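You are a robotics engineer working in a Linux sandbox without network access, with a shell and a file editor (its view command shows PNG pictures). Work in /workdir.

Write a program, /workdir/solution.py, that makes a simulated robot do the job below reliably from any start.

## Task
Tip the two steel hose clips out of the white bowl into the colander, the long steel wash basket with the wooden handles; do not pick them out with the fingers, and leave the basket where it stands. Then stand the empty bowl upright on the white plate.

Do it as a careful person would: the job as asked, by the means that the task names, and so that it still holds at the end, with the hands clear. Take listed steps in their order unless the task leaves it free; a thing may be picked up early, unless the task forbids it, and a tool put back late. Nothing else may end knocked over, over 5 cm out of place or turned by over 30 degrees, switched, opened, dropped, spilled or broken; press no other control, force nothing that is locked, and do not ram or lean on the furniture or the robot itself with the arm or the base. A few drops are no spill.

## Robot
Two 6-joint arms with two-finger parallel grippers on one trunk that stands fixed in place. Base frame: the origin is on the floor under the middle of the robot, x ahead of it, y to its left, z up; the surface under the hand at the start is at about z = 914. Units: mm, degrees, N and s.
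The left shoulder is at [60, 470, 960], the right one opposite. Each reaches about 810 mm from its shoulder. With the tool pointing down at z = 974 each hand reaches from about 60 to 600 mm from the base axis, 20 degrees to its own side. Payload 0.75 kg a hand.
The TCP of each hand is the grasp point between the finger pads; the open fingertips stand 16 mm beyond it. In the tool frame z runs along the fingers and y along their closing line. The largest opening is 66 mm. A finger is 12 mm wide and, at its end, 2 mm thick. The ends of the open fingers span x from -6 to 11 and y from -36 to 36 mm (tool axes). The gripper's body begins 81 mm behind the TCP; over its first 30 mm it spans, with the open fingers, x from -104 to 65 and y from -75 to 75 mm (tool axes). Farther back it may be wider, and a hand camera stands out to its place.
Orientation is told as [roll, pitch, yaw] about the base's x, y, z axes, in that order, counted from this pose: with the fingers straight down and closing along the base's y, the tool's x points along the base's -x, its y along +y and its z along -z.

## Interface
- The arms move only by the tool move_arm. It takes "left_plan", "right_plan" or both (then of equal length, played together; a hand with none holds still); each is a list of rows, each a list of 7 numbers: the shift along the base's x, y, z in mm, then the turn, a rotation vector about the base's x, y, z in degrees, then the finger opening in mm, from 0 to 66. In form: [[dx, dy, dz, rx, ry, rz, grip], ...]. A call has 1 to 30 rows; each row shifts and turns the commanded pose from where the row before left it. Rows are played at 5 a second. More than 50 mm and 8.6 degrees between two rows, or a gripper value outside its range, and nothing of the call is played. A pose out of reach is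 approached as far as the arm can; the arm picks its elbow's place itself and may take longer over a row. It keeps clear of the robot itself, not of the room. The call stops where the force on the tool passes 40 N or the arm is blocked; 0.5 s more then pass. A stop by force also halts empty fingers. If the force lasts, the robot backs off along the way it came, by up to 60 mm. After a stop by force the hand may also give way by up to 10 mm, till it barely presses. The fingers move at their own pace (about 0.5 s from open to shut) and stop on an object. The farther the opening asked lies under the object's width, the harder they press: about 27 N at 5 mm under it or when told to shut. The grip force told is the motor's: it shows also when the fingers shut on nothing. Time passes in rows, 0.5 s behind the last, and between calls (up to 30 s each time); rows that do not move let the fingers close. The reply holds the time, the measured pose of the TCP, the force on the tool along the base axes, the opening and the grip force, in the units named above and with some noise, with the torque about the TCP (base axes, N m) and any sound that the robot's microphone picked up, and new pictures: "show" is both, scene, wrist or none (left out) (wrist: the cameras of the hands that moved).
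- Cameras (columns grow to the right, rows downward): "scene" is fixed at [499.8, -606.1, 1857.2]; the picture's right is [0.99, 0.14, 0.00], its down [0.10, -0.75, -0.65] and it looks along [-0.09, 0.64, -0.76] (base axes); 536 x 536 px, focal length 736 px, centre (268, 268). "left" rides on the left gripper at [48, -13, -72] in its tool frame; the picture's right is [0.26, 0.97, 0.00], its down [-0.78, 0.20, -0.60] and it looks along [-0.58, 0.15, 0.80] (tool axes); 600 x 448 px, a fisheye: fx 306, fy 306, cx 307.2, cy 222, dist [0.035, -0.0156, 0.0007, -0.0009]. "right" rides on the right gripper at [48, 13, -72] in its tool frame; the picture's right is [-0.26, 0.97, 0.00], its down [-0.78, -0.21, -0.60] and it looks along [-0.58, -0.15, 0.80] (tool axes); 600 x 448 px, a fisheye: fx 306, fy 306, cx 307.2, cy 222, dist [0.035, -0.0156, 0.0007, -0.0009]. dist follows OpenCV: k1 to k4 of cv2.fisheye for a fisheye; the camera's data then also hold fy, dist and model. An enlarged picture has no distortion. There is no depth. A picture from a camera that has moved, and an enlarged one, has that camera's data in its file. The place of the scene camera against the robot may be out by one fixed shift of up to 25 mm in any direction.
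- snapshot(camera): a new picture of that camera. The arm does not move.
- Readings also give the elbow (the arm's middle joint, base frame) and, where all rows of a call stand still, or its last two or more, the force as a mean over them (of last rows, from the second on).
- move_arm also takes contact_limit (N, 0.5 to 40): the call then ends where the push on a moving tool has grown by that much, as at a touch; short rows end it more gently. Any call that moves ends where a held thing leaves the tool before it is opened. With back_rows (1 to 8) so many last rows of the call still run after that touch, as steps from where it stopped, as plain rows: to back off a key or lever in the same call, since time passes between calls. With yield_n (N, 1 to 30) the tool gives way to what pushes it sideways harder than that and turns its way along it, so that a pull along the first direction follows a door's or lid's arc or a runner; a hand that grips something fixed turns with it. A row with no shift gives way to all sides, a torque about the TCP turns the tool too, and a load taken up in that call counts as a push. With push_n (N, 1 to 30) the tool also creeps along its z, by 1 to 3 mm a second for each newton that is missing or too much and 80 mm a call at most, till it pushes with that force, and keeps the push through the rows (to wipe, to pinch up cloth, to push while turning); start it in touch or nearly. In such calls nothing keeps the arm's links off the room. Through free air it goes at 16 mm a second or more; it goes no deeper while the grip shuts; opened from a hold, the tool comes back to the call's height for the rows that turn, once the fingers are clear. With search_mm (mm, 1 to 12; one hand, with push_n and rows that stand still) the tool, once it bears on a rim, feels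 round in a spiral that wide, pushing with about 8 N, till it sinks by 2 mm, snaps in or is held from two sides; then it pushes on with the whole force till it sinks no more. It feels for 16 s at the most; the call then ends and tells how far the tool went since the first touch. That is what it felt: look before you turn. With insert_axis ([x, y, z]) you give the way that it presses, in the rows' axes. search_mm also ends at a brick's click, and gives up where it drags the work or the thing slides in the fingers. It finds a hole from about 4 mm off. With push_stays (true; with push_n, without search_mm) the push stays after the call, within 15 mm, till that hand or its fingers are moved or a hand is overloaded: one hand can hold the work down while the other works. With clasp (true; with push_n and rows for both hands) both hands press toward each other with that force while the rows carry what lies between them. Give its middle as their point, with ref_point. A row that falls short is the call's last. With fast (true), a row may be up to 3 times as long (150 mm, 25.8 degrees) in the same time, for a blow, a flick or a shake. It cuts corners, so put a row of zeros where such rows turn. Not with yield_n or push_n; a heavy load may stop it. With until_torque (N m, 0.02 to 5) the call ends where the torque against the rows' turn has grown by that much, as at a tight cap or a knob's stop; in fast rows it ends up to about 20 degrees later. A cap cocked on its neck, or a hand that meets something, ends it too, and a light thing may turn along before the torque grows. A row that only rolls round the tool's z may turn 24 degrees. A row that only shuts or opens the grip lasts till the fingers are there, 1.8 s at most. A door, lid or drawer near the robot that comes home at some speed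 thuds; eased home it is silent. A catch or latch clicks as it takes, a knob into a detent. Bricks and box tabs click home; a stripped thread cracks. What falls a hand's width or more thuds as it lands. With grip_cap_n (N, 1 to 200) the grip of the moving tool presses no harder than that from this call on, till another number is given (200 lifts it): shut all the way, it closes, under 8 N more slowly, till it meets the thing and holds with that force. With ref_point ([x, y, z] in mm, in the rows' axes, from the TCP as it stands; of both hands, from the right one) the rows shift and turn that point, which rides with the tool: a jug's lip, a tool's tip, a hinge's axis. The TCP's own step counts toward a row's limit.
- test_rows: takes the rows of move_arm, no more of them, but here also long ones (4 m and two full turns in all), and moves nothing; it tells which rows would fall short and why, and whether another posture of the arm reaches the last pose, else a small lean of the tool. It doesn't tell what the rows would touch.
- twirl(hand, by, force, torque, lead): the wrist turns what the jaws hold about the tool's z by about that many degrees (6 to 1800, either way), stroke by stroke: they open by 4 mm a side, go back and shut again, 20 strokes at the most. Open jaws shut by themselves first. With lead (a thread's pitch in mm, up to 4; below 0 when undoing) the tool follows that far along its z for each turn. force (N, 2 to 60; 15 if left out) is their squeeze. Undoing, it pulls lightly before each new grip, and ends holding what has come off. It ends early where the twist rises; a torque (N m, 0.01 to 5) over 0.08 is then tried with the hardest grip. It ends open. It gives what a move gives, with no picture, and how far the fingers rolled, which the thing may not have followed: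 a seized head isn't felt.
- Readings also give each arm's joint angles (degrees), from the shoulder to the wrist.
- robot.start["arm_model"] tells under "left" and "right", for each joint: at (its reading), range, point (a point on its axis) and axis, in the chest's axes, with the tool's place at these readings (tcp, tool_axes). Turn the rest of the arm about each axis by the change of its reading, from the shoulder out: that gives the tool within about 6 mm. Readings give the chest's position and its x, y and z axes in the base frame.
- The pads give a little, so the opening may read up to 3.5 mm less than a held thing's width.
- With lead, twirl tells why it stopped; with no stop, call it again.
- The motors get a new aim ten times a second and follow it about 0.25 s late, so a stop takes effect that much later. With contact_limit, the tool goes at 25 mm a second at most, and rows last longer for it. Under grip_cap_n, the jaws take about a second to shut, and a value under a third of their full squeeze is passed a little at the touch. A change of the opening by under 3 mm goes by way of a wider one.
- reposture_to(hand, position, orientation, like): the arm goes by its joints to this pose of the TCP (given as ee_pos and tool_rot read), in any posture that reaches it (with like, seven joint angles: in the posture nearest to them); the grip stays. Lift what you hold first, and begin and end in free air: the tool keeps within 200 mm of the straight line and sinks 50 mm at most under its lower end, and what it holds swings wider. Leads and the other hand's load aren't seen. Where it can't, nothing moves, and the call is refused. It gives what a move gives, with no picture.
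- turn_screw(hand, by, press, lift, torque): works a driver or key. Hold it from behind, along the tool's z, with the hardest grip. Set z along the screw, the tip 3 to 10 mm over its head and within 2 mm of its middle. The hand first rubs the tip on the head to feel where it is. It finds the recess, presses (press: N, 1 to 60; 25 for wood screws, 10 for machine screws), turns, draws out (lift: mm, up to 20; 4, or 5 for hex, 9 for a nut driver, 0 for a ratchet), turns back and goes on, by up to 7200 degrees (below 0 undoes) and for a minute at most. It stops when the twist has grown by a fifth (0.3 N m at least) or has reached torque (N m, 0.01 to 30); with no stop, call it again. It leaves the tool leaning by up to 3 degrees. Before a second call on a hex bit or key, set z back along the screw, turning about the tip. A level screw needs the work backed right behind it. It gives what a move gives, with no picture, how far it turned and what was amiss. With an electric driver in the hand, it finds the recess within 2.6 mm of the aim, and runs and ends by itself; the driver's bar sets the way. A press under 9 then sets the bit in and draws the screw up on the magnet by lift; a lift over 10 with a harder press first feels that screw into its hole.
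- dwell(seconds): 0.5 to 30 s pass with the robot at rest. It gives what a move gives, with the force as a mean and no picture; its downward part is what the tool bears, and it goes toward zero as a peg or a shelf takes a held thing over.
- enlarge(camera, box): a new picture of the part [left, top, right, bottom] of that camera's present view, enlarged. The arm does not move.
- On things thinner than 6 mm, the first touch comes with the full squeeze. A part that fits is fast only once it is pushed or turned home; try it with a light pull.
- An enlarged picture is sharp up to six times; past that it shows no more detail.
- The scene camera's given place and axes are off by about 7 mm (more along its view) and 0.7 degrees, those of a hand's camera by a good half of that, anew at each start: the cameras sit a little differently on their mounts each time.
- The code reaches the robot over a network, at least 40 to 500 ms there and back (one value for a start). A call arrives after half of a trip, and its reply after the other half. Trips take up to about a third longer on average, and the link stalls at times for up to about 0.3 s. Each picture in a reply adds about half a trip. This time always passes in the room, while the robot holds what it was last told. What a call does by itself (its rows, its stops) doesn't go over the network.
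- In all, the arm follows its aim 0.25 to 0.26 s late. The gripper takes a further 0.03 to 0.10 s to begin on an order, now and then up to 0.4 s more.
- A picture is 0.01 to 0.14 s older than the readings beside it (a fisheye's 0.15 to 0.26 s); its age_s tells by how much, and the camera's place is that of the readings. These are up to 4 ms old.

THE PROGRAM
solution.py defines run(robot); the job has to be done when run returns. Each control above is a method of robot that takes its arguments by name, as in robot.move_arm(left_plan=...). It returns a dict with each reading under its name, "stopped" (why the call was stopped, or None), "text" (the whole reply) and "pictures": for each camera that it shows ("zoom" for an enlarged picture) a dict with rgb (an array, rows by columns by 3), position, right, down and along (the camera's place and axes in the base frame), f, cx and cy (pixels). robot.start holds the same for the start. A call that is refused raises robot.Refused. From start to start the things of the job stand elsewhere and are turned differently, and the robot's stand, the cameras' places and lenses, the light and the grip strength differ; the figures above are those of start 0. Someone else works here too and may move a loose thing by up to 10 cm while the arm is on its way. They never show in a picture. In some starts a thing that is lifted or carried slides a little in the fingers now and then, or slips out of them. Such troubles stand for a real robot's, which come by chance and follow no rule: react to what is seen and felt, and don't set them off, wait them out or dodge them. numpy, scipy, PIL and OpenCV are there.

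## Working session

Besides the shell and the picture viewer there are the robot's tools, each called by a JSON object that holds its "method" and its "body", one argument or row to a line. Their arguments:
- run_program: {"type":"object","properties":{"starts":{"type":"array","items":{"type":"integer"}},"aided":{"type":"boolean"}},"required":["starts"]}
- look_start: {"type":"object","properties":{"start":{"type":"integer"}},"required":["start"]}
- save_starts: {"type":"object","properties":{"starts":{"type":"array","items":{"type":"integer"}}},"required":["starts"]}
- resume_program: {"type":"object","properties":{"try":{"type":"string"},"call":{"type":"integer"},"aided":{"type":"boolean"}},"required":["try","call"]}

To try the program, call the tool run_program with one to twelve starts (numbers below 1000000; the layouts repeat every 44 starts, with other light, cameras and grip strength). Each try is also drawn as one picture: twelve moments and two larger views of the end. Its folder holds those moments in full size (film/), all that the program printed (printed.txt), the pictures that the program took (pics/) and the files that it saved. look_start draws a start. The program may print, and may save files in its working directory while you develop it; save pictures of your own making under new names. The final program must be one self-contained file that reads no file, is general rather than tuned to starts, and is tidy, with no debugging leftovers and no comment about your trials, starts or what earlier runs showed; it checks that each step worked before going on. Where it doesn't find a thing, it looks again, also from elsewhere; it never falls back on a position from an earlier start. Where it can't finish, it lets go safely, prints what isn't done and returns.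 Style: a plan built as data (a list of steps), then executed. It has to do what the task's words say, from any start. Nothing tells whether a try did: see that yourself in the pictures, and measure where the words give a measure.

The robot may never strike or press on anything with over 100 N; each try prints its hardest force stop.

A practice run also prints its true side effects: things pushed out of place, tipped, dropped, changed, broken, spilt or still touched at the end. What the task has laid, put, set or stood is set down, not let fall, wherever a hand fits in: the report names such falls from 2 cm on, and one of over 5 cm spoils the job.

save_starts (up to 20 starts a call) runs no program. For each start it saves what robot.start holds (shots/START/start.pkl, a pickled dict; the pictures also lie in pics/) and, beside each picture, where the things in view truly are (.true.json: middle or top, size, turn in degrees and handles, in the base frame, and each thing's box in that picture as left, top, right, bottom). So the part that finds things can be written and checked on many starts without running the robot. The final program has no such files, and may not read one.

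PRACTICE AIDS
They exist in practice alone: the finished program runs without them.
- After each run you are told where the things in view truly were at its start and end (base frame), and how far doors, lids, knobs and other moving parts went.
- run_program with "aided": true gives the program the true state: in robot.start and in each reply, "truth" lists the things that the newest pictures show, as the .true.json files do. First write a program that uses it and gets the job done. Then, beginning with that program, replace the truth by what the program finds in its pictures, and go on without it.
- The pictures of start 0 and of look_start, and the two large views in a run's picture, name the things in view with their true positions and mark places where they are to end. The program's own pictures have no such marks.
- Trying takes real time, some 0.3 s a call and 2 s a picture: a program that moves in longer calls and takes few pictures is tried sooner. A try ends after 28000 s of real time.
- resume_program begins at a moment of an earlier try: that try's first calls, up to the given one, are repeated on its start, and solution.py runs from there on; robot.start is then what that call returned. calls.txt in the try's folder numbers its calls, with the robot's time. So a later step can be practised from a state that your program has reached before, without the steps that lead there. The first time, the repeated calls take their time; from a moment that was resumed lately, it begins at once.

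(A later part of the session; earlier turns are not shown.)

{"method": "run_program", "body": {
  "starts": [20011,31417,42424,53003,64850,75319,86420,97531,108642,219753,330864,441975]
}}

```text
start 20011: the program ran to its end; ended at 96 s after 53 calls; force stops 0; side effects: none; picture: runs/024_start20011/film.png
truly, at the start (base frame, mm): cereal bowl middle [470.0, 150.0, 948.0], turned -90.0 degrees; colander middle [453.0, -88.0, 963.0], turned 176.0 degrees; hose clip middle [468.0, 137.0, 930.0], turned -89.0 degrees; hose clip middle [472.0, 163.0, 930.0], turned -89.0 degrees; plate top [391.0, 427.0, 920.0], turned -1.0 degrees; side plate middle [391.0, 427.0, 924.0], turned -1.0 degrees; wood screw middle [595.0, -500.0, 968.0], slid to 0.0 (shut 0.0, open 24.0); sponge middle [585.0, 460.0, 930.0]; timber cleat middle [595.0, -500.0, 933.0], turned -90.0 degrees; cross screwdriver middle [545.0, -750.0, 929.0], turned -86.0 degrees; spoon middle [605.0, -315.0, 923.0], turned -2.0 degrees
truly, at the end (base frame, mm): cereal bowl middle [382.0, 433.0, 954.0], turned -96.0 degrees; colander middle [453.0, -88.0, 963.0], turned 176.0 degrees; hose clip middle [377.0, -87.0, 923.0], turned 13.0 degrees; hose clip middle [353.0, -97.0, 923.0], turned 13.0 degrees; plate top [391.0, 427.0, 920.0], turned -1.0 degrees; side plate middle [391.0, 427.0, 924.0], turned -1.0 degrees; wood screw middle [595.0, -500.0, 968.0], slid to 0.0 (shut 0.0, open 24.0); sponge middle [585.0, 460.0, 930.0]; timber cleat middle [595.0, -500.0, 933.0], turned -90.0 degrees; cross screwdriver middle [545.0, -750.0, 929.0], turned -86.0 degrees; spoon middle [605.0, -315.0, 923.0], turned -2.0 degrees
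truly, parts that move: wood screw slides from 0 (shut) to 24 (open) mm: 0 at the start, 0 to 0 on the way, 0 at the end; cloth drawer slides from 0 (shut) to 380 (open) mm: 0 at the start, 0 to 0 on the way, 0 at the end; tool drawer slides from 0 (shut) to 380 (open) mm: 0 at the start, 0 to 0 on the way, 0 at the end; dishwasher start button slides from 0 (shut) to 3 (open) mm: -0 at the start, -0 to -0 on the way, -0 at the end
Done.

start 31417: the program ran to its end; ended at 151 s after 77 calls; force stops 0; side effects: none; picture: runs/024_start31417/film.png
truly, at the start (base frame, mm): cereal bowl middle [620.0, 0.0, 948.0], turned -90.0 degrees; colander middle [594.0, -239.0, 963.0], turned -163.0 degrees; hose clip middle [618.0, -13.0, 930.0], turned -89.0 degrees; hose clip middle [622.0, 13.0, 930.0], turned -89.0 degrees; plate top [531.0, 274.0, 920.0], turned -101.0 degrees; side plate middle [531.0, 274.0, 924.0], turned -101.0 degrees
truly, at the end (base frame, mm): cereal bowl middle [527.0, 287.0, 954.0], turned -51.0 degrees; colander middle [594.0, -239.0, 963.0], turned -163.0 degrees; hose clip middle [602.0, -270.0, 923.0], turned 101.0 degrees; hose clip middle [611.0, -295.0, 923.0], turned 101.0 degrees; plate top [531.0, 274.0, 920.0], turned -101.0 degrees; side plate middle [531.0, 274.0, 924.0], turned -101.0 degrees
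truly, parts that move: cloth drawer slides from 0 (shut) to 380 (open) mm: 0 at the start, 0 to 0 on the way, 0 at the end; tool drawer slides from 0 (shut) to 380 (open) mm: 0 at the start, 0 to 0 on the way, 0 at the end; dishwasher start button slides from 0 (shut) to 3 (open) mm: -0 at the start, -0 to -0 on the way, -0 at the end
Done.

start 42424: the program ran to its end; ended at 100 s after 53 calls; force stops 0; side effects: none; picture: runs/024_start42424/film.png
truly, at the start (base frame, mm): cereal bowl middle [470.0, 200.0, 948.0], turned -90.0 degrees; colander middle [445.0, -61.0, 963.0], turned -179.0 degrees; hose clip middle [468.0, 187.0, 930.0], turned -89.0 degrees; hose clip middle [472.0, 213.0, 930.0], turned -89.0 degrees; plate top [344.0, 505.0, 920.0], turned 104.0 degrees; side plate middle [344.0, 505.0, 924.0], turned 104.0 degrees; wood screw middle [595.0, -450.0, 968.0], slid to 0.0 (shut 0.0, open 24.0); sponge middle [585.0, 510.0, 930.0]; timber cleat middle [595.0, -450.0, 933.0], turned -90.0 degrees; cross screwdriver middle [545.0, -700.0, 929.0], turned -86.0 degrees; cloth drawer middle [462.0, 354.0, 759.0], slid to 0.0 (shut 0.0, open 380.0)
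truly, at the end (base frame, mm): cereal bowl middle [330.0, 508.0, 954.0], turned -87.0 degrees; colander middle [445.0, -61.0, 963.0], turned -179.0 degrees; hose clip middle [373.0, -60.0, 923.0], turned -37.0 degrees; hose clip middle [349.0, -47.0, 923.0], turned -37.0 degrees; plate top [344.0, 505.0, 920.0], turned 104.0 degrees; side plate middle [344.0, 505.0, 924.0], turned 104.0 degrees; wood screw middle [595.0, -450.0, 968.0], slid to 0.0 (shut 0.0, open 24.0); sponge middle [585.0, 510.0, 930.0]; timber cleat middle [595.0, -450.0, 933.0], turned -90.0 degrees; cross screwdriver middle [545.0, -700.0, 929.0], turned -86.0 degrees; cloth drawer middle [462.0, 354.0, 759.0], slid to 0.0 (shut 0.0, open 380.0)
truly, parts that move: wood screw slides from 0 (shut) to 24 (open) mm: 0 at the start, 0 to 0 on the way, 0 at the end; cloth drawer slides from 0 (shut) to 380 (open) mm: 0 at the start, 0 to 0 on the way, 0 at the end; tool drawer slides from 0 (shut) to 380 (open) mm: 0 at the start, 0 to 0 on the way, 0 at the end; dishwasher start button slides from 0 (shut) to 3 (open) mm: -0 at the start, -0 to -0 on the way, -0 at the end
Done.

start 53003: the program ran to its end; ended at 92 s after 52 calls; force stops 0; side effects: none; picture: runs/024_start53003/film.png
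truly, at the start (base frame, mm): cereal bowl middle [520.0, 150.0, 948.0], turned -90.0 degrees; colander middle [520.0, -30.0, 963.0], turned 0.0 degrees; hose clip middle [518.0, 137.0, 930.0], turned -89.0 degrees; hose clip middle [522.0, 163.0, 930.0], turned -89.0 degrees; plate top [475.0, 347.0, 920.0], turned 89.0 degrees; side plate middle [475.0, 347.0, 924.0], turned 89.0 degrees; wood screw middle [645.0, -500.0, 968.0], slid to 0.0 (shut 0.0, open 24.0); sponge middle [635.0, 460.0, 930.0]; timber cleat middle [645.0, -500.0, 933.0], turned -90.0 degrees
truly, at the end (base frame, mm): cereal bowl middle [469.0, 351.0, 954.0], turned -92.0 degrees; colander middle [520.0, -30.0, 963.0], turned 0.0 degrees; hose clip middle [512.0, 29.0, 923.0], turned 49.0 degrees; hose clip middle [498.0, 6.0, 923.0], turned 49.0 degrees; plate top [475.0, 347.0, 920.0], turned 89.0 degrees; side plate middle [475.0, 347.0, 924.0], turned 89.0 degrees; wood screw middle [645.0, -500.0, 968.0], slid to 0.0 (shut 0.0, open 24.0); sponge middle [635.0, 460.0, 930.0]; timber cleat middle [645.0, -500.0, 933.0], turned -90.0 degrees
truly, parts that move: wood screw slides from 0 (shut) to 24 (open) mm: 0 at the start, 0 to 0 on the way, 0 at the end; cloth drawer slides from 0 (shut) to 380 (open) mm: 0 at the start, 0 to 0 on the way, 0 at the end; tool drawer slides from 0 (shut) to 380 (open) mm: 0 at the start, 0 to 0 on the way, 0 at the end; dishwasher start button slides from 0 (shut) to 3 (open) mm: -0 at the start, -0 to -0 on the way, -0 at the end
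Done.

start 64850: the program ran to its end; ended at 158 s after 94 calls; force stops 0; side effects: none; picture: runs/024_start64850/film.png
truly, at the start (base frame, mm): cereal bowl middle [520.0, 0.0, 948.0], turned -90.0 degrees; colander middle [512.0, -213.0, 963.0], turned -4.0 degrees; hose clip middle [518.0, -13.0, 930.0], turned -89.0 degrees; hose clip middle [522.0, 13.0, 930.0], turned -89.0 degrees; plate top [413.0, 204.0, 920.0], turned 5.0 degrees; side plate middle [413.0, 204.0, 924.0], turned 5.0 degrees; wood screw middle [645.0, -650.0, 968.0], slid to 0.0 (shut 0.0, open 24.0); sponge middle [635.0, 310.0, 930.0]; microfibre cloth middle [660.0, 563.0, 917.0], its own corners [[548.0, 675.0, 917.0], [547.0, 452.0, 917.0], [771.0, 450.0, 918.0], [773.0, 675.0, 918.0]], 100% lying open
truly, at the end (base frame, mm): cereal bowl middle [407.0, 204.0, 954.0], turned -90.0 degrees; colander middle [512.0, -213.0, 963.0], turned -4.0 degrees; hose clip middle [442.0, -231.0, 923.0], turned -162.0 degrees; hose clip middle [466.0, -219.0, 923.0], turned -162.0 degrees; plate top [413.0, 204.0, 920.0], turned 5.0 degrees; side plate middle [413.0, 204.0, 924.0], turned 5.0 degrees; sponge middle [635.0, 310.0, 930.0]; wood screw middle [645.0, -650.0, 968.0], slid to 0.0 (shut 0.0, open 24.0); microfibre cloth middle [660.0, 563.0, 917.0], its own corners [[548.0, 675.0, 917.0], [547.0, 452.0, 917.0], [771.0, 450.0, 918.0], [773.0, 675.0, 918.0]], 100% lying open; dishwasher start button middle [479.0, 525.0, 746.0], slid to -0.0 (shut 0.0, open 3.0)
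truly, parts that move: wood screw slides from 0 (shut) to 24 (open) mm: 0 at the start, 0 to 0 on the way, 0 at the end; cloth drawer slides from 0 (shut) to 380 (open) mm: 0 at the start, 0 to 0 on the way, 0 at the end; tool drawer slides from 0 (shut) to 380 (open) mm: 0 at the start, 0 to 0 on the way, 0 at the end; dishwasher start button slides from 0 (shut) to 3 (open) mm: -0 at the start, -0 to -0 on the way, -0 at the end
Setback: the bowl has moved.
Done.

start 75319: the program ran to its end; ended at 104 s after 53 calls; force stops 0; side effects: none; picture: runs/024_start75319/film.png
truly, at the start (base frame, mm): cereal bowl middle [470.0, 150.0, 948.0], turned -90.0 degrees; colander middle [453.0, -88.0, 963.0], turned 176.0 degrees; hose clip middle [468.0, 137.0, 930.0], turned -89.0 degrees; hose clip middle [472.0, 163.0, 930.0], turned -89.0 degrees; plate top [391.0, 427.0, 920.0], turned -1.0 degrees; side plate middle [391.0, 427.0, 924.0], turned -1.0 degrees; wood screw middle [595.0, -500.0, 968.0], slid to 0.0 (shut 0.0, open 24.0); sponge middle [585.0, 460.0, 930.0]; timber cleat middle [595.0, -500.0, 933.0], turned -90.0 degrees; cross screwdriver middle [545.0, -750.0, 929.0], turned -86.0 degrees; spoon middle [605.0, -315.0, 923.0], turned -2.0 degrees
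truly, at the end (base frame, mm): cereal bowl middle [382.0, 434.0, 954.0], turned -103.0 degrees; colander middle [453.0, -88.0, 963.0], turned 176.0 degrees; hose clip middle [434.0, -97.0, 923.0], turned -129.0 degrees; hose clip middle [447.0, -74.0, 923.0], turned -129.0 degrees; plate top [391.0, 427.0, 920.0], turned -1.0 degrees; side plate middle [391.0, 427.0, 924.0], turned -1.0 degrees; wood screw middle [595.0, -500.0, 968.0], slid to 0.0 (shut 0.0, open 24.0); sponge middle [585.0, 460.0, 930.0]; timber cleat middle [595.0, -500.0, 933.0], turned -90.0 degrees; cross screwdriver middle [545.0, -750.0, 929.0], turned -86.0 degrees; spoon middle [605.0, -315.0, 923.0], turned -2.0 degrees
truly, parts that move: wood screw slides from 0 (shut) to 24 (open) mm: 0 at the start, 0 to 0 on the way, 0 at the end; cloth drawer slides from 0 (shut) to 380 (open) mm: 0 at the start, 0 to 0 on the way, 0 at the end; tool drawer slides from 0 (shut) to 380 (open) mm: 0 at the start, 0 to 0 on the way, 0 at the end; dishwasher start button slides from 0 (shut) to 3 (open) mm: -0 at the start, -0 to -0 on the way, -0 at the end
Done.

start 86420: the program ran to its end; ended at 105 s after 53 calls; force stops 0; side effects: none; picture: runs/024_start86420/film.png
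truly, at the start (base frame, mm): cereal bowl middle [470.0, 150.0, 948.0], turned -90.0 degrees; colander middle [470.0, -30.0, 963.0], turned 0.0 degrees; hose clip middle [468.0, 137.0, 930.0], turned -89.0 degrees; hose clip middle [472.0, 163.0, 930.0], turned -89.0 degrees; plate top [394.0, 414.0, 920.0], turned -97.0 degrees; side plate middle [394.0, 414.0, 924.0], turned -97.0 degrees; wood screw middle [595.0, -500.0, 968.0], slid to 0.0 (shut 0.0, open 24.0); sponge middle [585.0, 460.0, 930.0]; timber cleat middle [595.0, -500.0, 933.0], turned -90.0 degrees; cross screwdriver middle [545.0, -750.0, 929.0], turned -86.0 degrees; spoon middle [605.0, -315.0, 923.0], turned -2.0 degrees
truly, at the end (base frame, mm): cereal bowl middle [386.0, 419.0, 954.0], turned -98.0 degrees; colander middle [470.0, -30.0, 963.0], turned 0.0 degrees; hose clip middle [392.0, -53.0, 923.0], turned -53.0 degrees; hose clip middle [373.0, -35.0, 923.0], turned -53.0 degrees; plate top [394.0, 414.0, 920.0], turned -97.0 degrees; side plate middle [394.0, 414.0, 924.0], turned -97.0 degrees; wood screw middle [595.0, -500.0, 968.0], slid to 0.0 (shut 0.0, open 24.0); sponge middle [585.0, 460.0, 930.0]; timber cleat middle [595.0, -500.0, 933.0], turned -90.0 degrees; cross screwdriver middle [545.0, -750.0, 929.0], turned -86.0 degrees
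truly, parts that move: wood screw slides from 0 (shut) to 24 (open) mm: 0 at the start, 0 to 0 on the way, 0 at the end; cloth drawer slides from 0 (shut) to 380 (open) mm: 0 at the start, 0 to 0 on the way, 0 at the end; tool drawer slides from 0 (shut) to 380 (open) mm: 0 at the start, 0 to 0 on the way, 0 at the end; dishwasher start button slides from 0 (shut) to 3 (open) mm: -0 at the start, -0 to -0 on the way, -0 at the end
Done.

start 97531: the program ran to its end; ended at 115 s after 54 calls; force stops 0; side effects: none; picture: runs/024_start97531/film.png
truly, at the start (base frame, mm): cereal bowl middle [520.0, 150.0, 948.0], turned -90.0 degrees; colander middle [520.0, -30.0, 963.0], turned 0.0 degrees; hose clip middle [518.0, 137.0, 930.0], turned -89.0 degrees; hose clip middle [522.0, 163.0, 930.0], turned -89.0 degrees; plate top [475.0, 347.0, 920.0], turned 89.0 degrees; side plate middle [475.0, 347.0, 924.0], turned 89.0 degrees; wood screw middle [645.0, -500.0, 968.0], slid to 0.0 (shut 0.0, open 24.0); sponge middle [635.0, 460.0, 930.0]; timber cleat middle [645.0, -500.0, 933.0], turned -90.0 degrees
truly, at the end (base frame, mm): cereal bowl middle [468.0, 356.0, 954.0], turned -91.0 degrees; colander middle [520.0, -30.0, 963.0], turned 0.0 degrees; hose clip middle [458.0, -24.0, 923.0], turned 18.0 degrees; hose clip middle [435.0, -36.0, 923.0], turned 18.0 degrees; plate top [475.0, 347.0, 920.0], turned 89.0 degrees; side plate middle [475.0, 347.0, 924.0], turned 89.0 degrees; wood screw middle [645.0, -500.0, 968.0], slid to 0.0 (shut 0.0, open 24.0); sponge middle [635.0, 460.0, 930.0]; timber cleat middle [645.0, -500.0, 933.0], turned -90.0 degrees
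truly, parts that move: wood screw slides from 0 (shut) to 24 (open) mm: 0 at the start, 0 to 0 on the way, 0 at the end; cloth drawer slides from 0 (shut) to 380 (open) mm: 0 at the start, 0 to 0 on the way, 0 at the end; tool drawer slides from 0 (shut) to 380 (open) mm: 0 at the start, 0 to 0 on the way, 0 at the end
Done.

start 108642: the program ran to its end; ended at 105 s after 52 calls; force stops 0; side effects: none; picture: runs/024_start108642/film.png
truly, at the start (base frame, mm): cereal bowl middle [470.0, 100.0, 948.0], turned -90.0 degrees; colander middle [470.0, -80.0, 963.0], turned 0.0 degrees; hose clip middle [468.0, 87.0, 930.0], turned -89.0 degrees; hose clip middle [472.0, 113.0, 930.0], turned -89.0 degrees; plate top [363.0, 353.0, 920.0], turned 164.0 degrees; side plate middle [363.0, 353.0, 924.0], turned 164.0 degrees; wood screw middle [595.0, -550.0, 968.0], slid to 0.0 (shut 0.0, open 24.0); sponge middle [585.0, 410.0, 930.0]; timber cleat middle [595.0, -550.0, 933.0], turned -90.0 degrees; spoon middle [605.0, -365.0, 923.0], turned -2.0 degrees; microfibre cloth middle [610.0, 663.0, 917.0], its own corners [[498.0, 775.0, 917.0], [497.0, 552.0, 917.0], [721.0, 550.0, 918.0], [723.0, 775.0, 918.0]], 100% lying open
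truly, at the end (base frame, mm): cereal bowl middle [360.0, 355.0, 954.0], turned -110.0 degrees; colander middle [470.0, -80.0, 963.0], turned 0.0 degrees; hose clip middle [411.0, -90.0, 923.0], turned -59.0 degrees; hose clip middle [394.0, -70.0, 923.0], turned -59.0 degrees; plate top [363.0, 353.0, 920.0], turned 164.0 degrees; side plate middle [363.0, 353.0, 924.0], turned 164.0 degrees; wood screw middle [595.0, -550.0, 968.0], slid to 0.0 (shut 0.0, open 24.0); sponge middle [585.0, 410.0, 930.0]; timber cleat middle [595.0, -550.0, 933.0], turned -90.0 degrees; spoon middle [605.0, -365.0, 923.0], turned -2.0 degrees; microfibre cloth middle [610.0, 663.0, 917.0], its own corners [[498.0, 775.0, 917.0], [497.0, 552.0, 917.0], [721.0, 550.0, 918.0], [723.0, 775.0, 918.0]], 100% lying open
truly, parts that move: wood screw slides from 0 (shut) to 24 (open) mm: 0 at the start, 0 to 0 on the way, 0 at the end; cloth drawer slides from 0 (shut) to 380 (open) mm: 0 at the start, 0 to 0 on the way, 0 at the end; tool drawer slides from 0 (shut) to 380 (open) mm: 0 at the start, 0 to 0 on the way, 0 at the end
Done.

start 219753: the program ran to its end; ended at 206 s after 93 calls; force stops 0; side effects: none; picture: runs/024_start219753/film.png
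truly, at the start (base frame, mm): cereal bowl middle [520.0, 0.0, 948.0], turned -90.0 degrees; colander middle [520.0, -180.0, 963.0], turned 0.0 degrees; hose clip middle [518.0, -13.0, 930.0], turned -89.0 degrees; hose clip middle [522.0, 13.0, 930.0], turned -89.0 degrees; plate top [408.0, 225.0, 920.0], turned -156.0 degrees; side plate middle [408.0, 225.0, 924.0], turned -156.0 degrees; sponge middle [635.0, 310.0, 930.0]; microfibre cloth middle [660.0, 563.0, 917.0], its own corners [[548.0, 675.0, 917.0], [547.0, 452.0, 917.0], [771.0, 450.0, 918.0], [773.0, 675.0, 918.0]], 100% lying open; timber cleat middle [645.0, -650.0, 933.0], turned -90.0 degrees
truly, at the end (base frame, mm): cereal bowl middle [408.0, 236.0, 954.0], turned -85.0 degrees; colander middle [520.0, -180.0, 963.0], turned 0.0 degrees; hose clip middle [504.0, -243.0, 923.0], turned -72.0 degrees; hose clip middle [491.0, -219.0, 923.0], turned -72.0 degrees; plate top [408.0, 225.0, 920.0], turned -156.0 degrees; side plate middle [408.0, 225.0, 924.0], turned -156.0 degrees; sponge middle [635.0, 310.0, 930.0]; wood screw middle [645.0, -650.0, 968.0], slid to 0.0 (shut 0.0, open 24.0); microfibre cloth middle [660.0, 563.0, 917.0], its own corners [[548.0, 675.0, 917.0], [547.0, 452.0, 917.0], [771.0, 450.0, 918.0], [773.0, 675.0, 918.0]], 100% lying open
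truly, parts that move: cloth drawer slides from 0 (shut) to 380 (open) mm: 0 at the start, 0 to 0 on the way, 0 at the end; tool drawer slides from 0 (shut) to 380 (open) mm: 0 at the start, 0 to 0 on the way, 0 at the end; wood screw slides from 0 (shut) to 24 (open) mm: 0 at the start, 0 to 0 on the way, 0 at the end; dishwasher start button slides from 0 (shut) to 3 (open) mm: -0 at the start, -0 to -0 on the way, -0 at the end
Setback: the bowl has moved.
Done.

start 330864: the program ran to its end; ended at 166 s after 102 calls; force stops 0; side effects: none; picture: runs/024_start330864/film.png
truly, at the start (base frame, mm): cereal bowl middle [520.0, 100.0, 948.0], turned -90.0 degrees; colander middle [493.0, -143.0, 963.0], turned 18.0 degrees; hose clip middle [518.0, 87.0, 930.0], turned -89.0 degrees; hose clip middle [522.0, 113.0, 930.0], turned -89.0 degrees; plate top [421.0, 294.0, 920.0], turned 177.0 degrees; side plate middle [421.0, 294.0, 924.0], turned 177.0 degrees; wood screw middle [645.0, -550.0, 968.0], slid to 0.0 (shut 0.0, open 24.0); sponge middle [635.0, 410.0, 930.0]; timber cleat middle [645.0, -550.0, 933.0], turned -90.0 degrees
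truly, at the end (base frame, mm): cereal bowl middle [405.0, 305.0, 954.0], turned -103.0 degrees; colander middle [493.0, -143.0, 963.0], turned 18.0 degrees; hose clip middle [481.0, -118.0, 923.0], turned -122.0 degrees; hose clip middle [492.0, -93.0, 923.0], turned -122.0 degrees; plate top [421.0, 294.0, 920.0], turned 177.0 degrees; side plate middle [421.0, 294.0, 924.0], turned 177.0 degrees; sponge middle [635.0, 410.0, 930.0]; wood screw middle [645.0, -550.0, 968.0], slid to 0.0 (shut 0.0, open 24.0); timber cleat middle [645.0, -550.0, 933.0], turned -90.0 degrees
truly, parts that move: wood screw slides from 0 (shut) to 24 (open) mm: 0 at the start, 0 to 0 on the way, 0 at the end; cloth drawer slides from 0 (shut) to 380 (open) mm: 0 at the start, 0 to 0 on the way, 0 at the end; tool drawer slides from 0 (shut) to 380 (open) mm: 0 at the start, 0 to 0 on the way, 0 at the end
Done.

start 441975: the program ran to its end; ended at 105 s after 52 calls; force stops 0; side effects: none; picture: runs/024_start441975/film.png
truly, at the start (base frame, mm): cereal bowl middle [520.0, 100.0, 948.0], turned -90.0 degrees; colander middle [469.0, -111.0, 963.0], turned 5.0 degrees; hose clip middle [518.0, 87.0, 930.0], turned -89.0 degrees; hose clip middle [522.0, 113.0, 930.0], turned -89.0 degrees; plate top [426.0, 369.0, 920.0], turned -75.0 degrees; side plate middle [426.0, 369.0, 924.0], turned -75.0 degrees; wood screw middle [645.0, -550.0, 968.0], slid to 0.0 (shut 0.0, open 24.0); sponge middle [635.0, 410.0, 930.0]; timber cleat middle [645.0, -550.0, 933.0], turned -90.0 degrees
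truly, at the end (base frame, mm): cereal bowl middle [412.0, 374.0, 954.0], turned -101.0 degrees; colander middle [469.0, -111.0, 963.0], turned 5.0 degrees; hose clip middle [404.0, -104.0, 923.0], turned 5.0 degrees; hose clip middle [378.0, -111.0, 923.0], turned 5.0 degrees; plate top [426.0, 369.0, 920.0], turned -75.0 degrees; side plate middle [426.0, 369.0, 924.0], turned -75.0 degrees; wood screw middle [645.0, -550.0, 968.0], slid to 0.0 (shut 0.0, open 24.0); sponge middle [635.0, 410.0, 930.0]; timber cleat middle [645.0, -550.0, 933.0], turned -90.0 degrees
truly, parts that move: wood screw slides from 0 (shut) to 24 (open) mm: 0 at the start, 0 to 0 on the way, 0 at the end; cloth drawer slides from 0 (shut) to 380 (open) mm: 0 at the start, 0 to 0 on the way, 0 at the end; tool drawer slides from 0 (shut) to 380 (open) mm: 0 at the start, 0 to 0 on the way, 0 at the end; dishwasher start button slides from 0 (shut) to 3 (open) mm: -0 at the start, -0 to -0 on the way, -0 at the end
Done.
```

```bash
cd /workdir && python - <<'E'
import glob
from PIL import Image, ImageDraw
ds=sorted(glob.glob('runs/023_*'))+sorted(glob.glob('runs/024_*'))
W=280;M=Image.new('RGB',(6*W,4*W))
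for i,d in enumerate(ds):
    im=Image.open(glob.glob(d+'/film/11_*.png')[0]).convert('RGB');w,h=im.size
    im=im.crop(((w-h)//2,0,(w+h)//2,h)).resize((W,W),Image.LANCZOS);ImageDraw.Draw(im).text((4,4),d.split('start')[1],fill='yellow')
    M.paste(im,(i%6*W,i//6*W))
M.save('m024.png')
E
cmp solution.py runs/024_start441975/solution.py && cmp solution.py runs/023_start37/solution.py && echo same; grep -n "open(\|pickle\|truth\|print(" solution.py; wc -l solution.py
```

```text
same
1194:            print(f"Setback: {setback}.")
1202:    print(f"Not done: {'; '.join(job.undone())}." if job.undone() else "Done.")
1202 solution.py
```

View /workdir/m024.png

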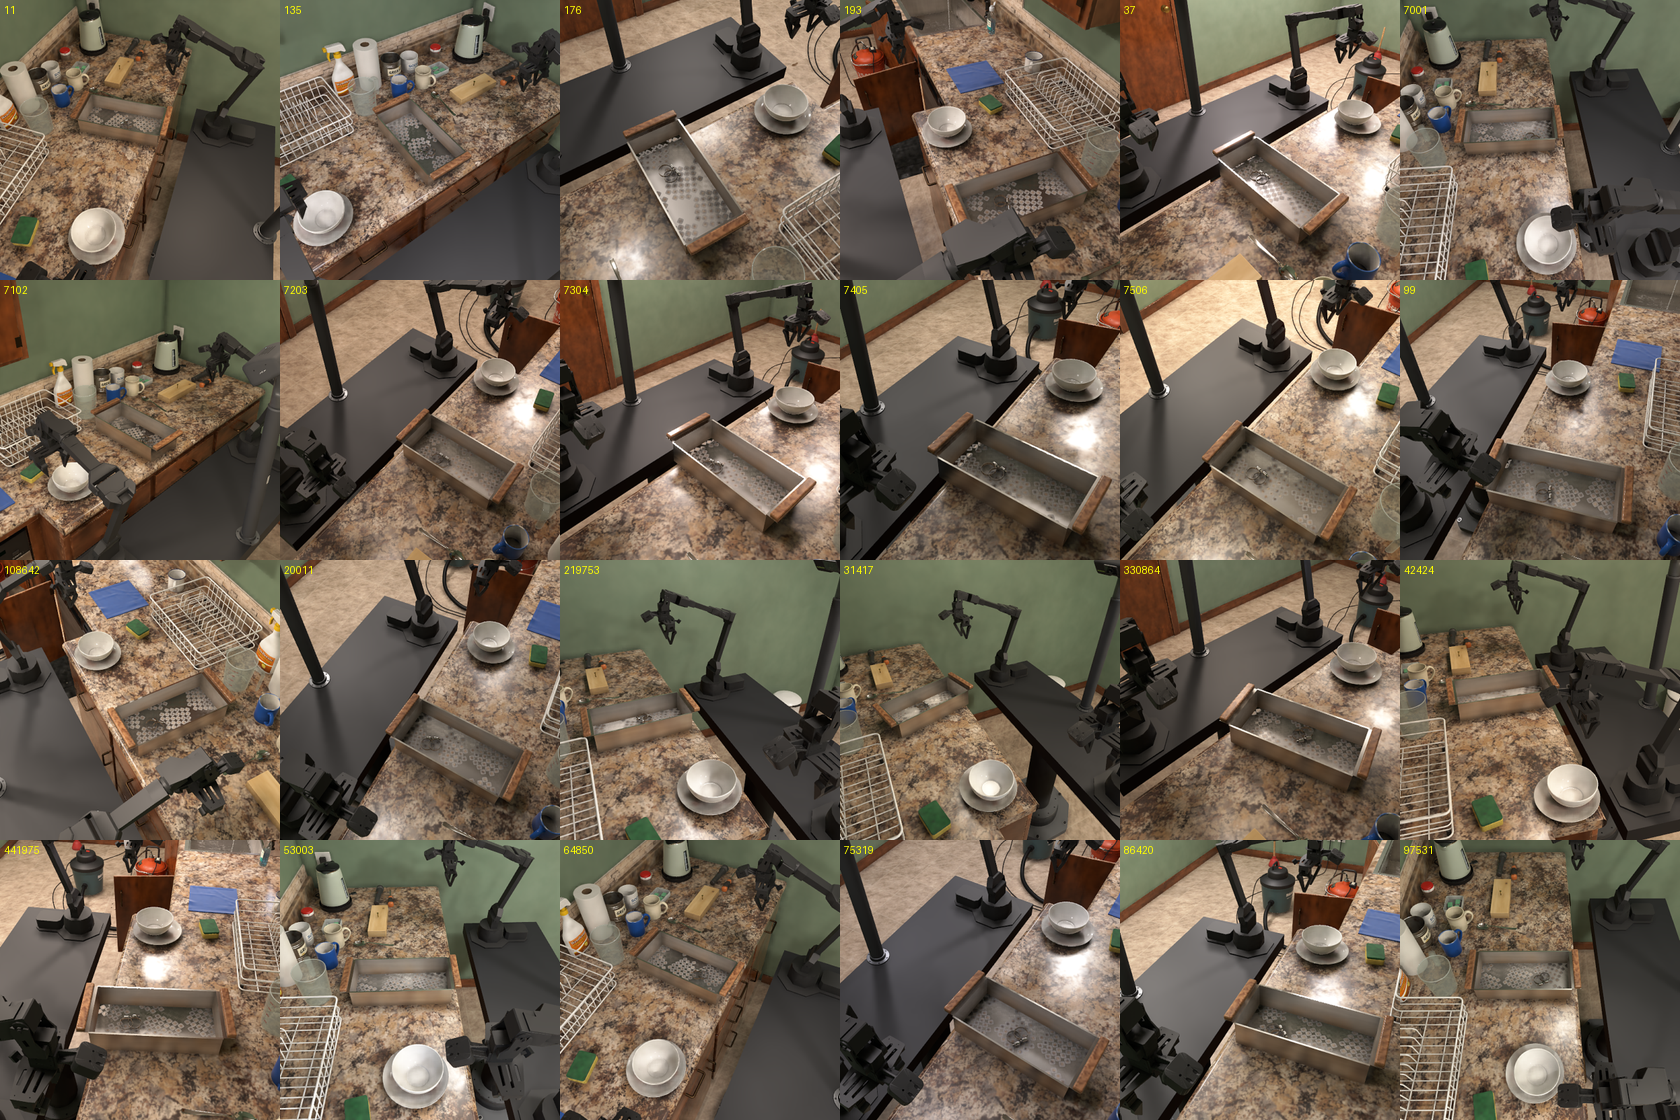

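View /workdir/runs/024_start330864/film.png

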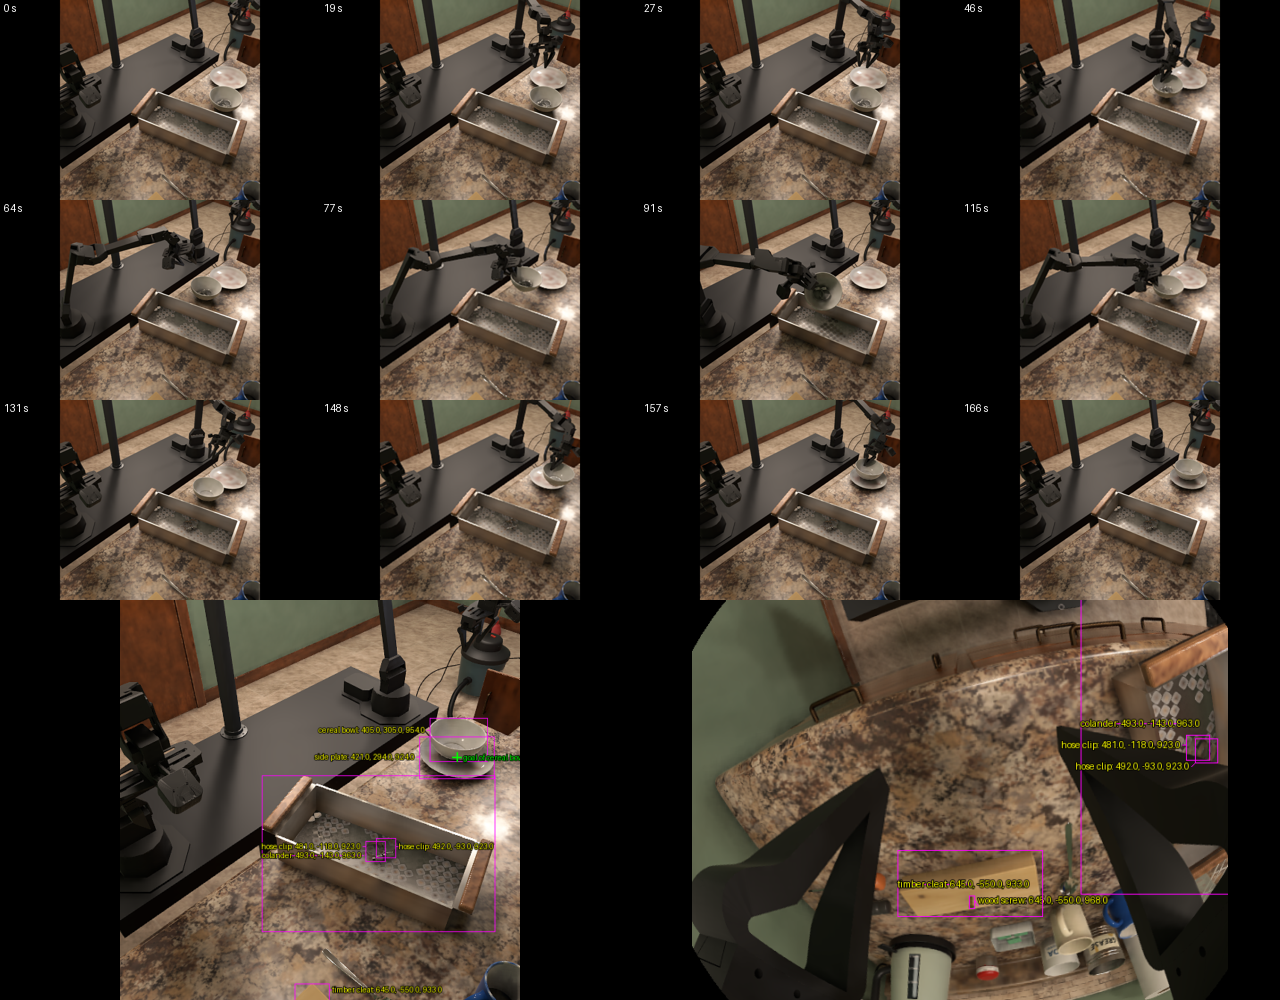

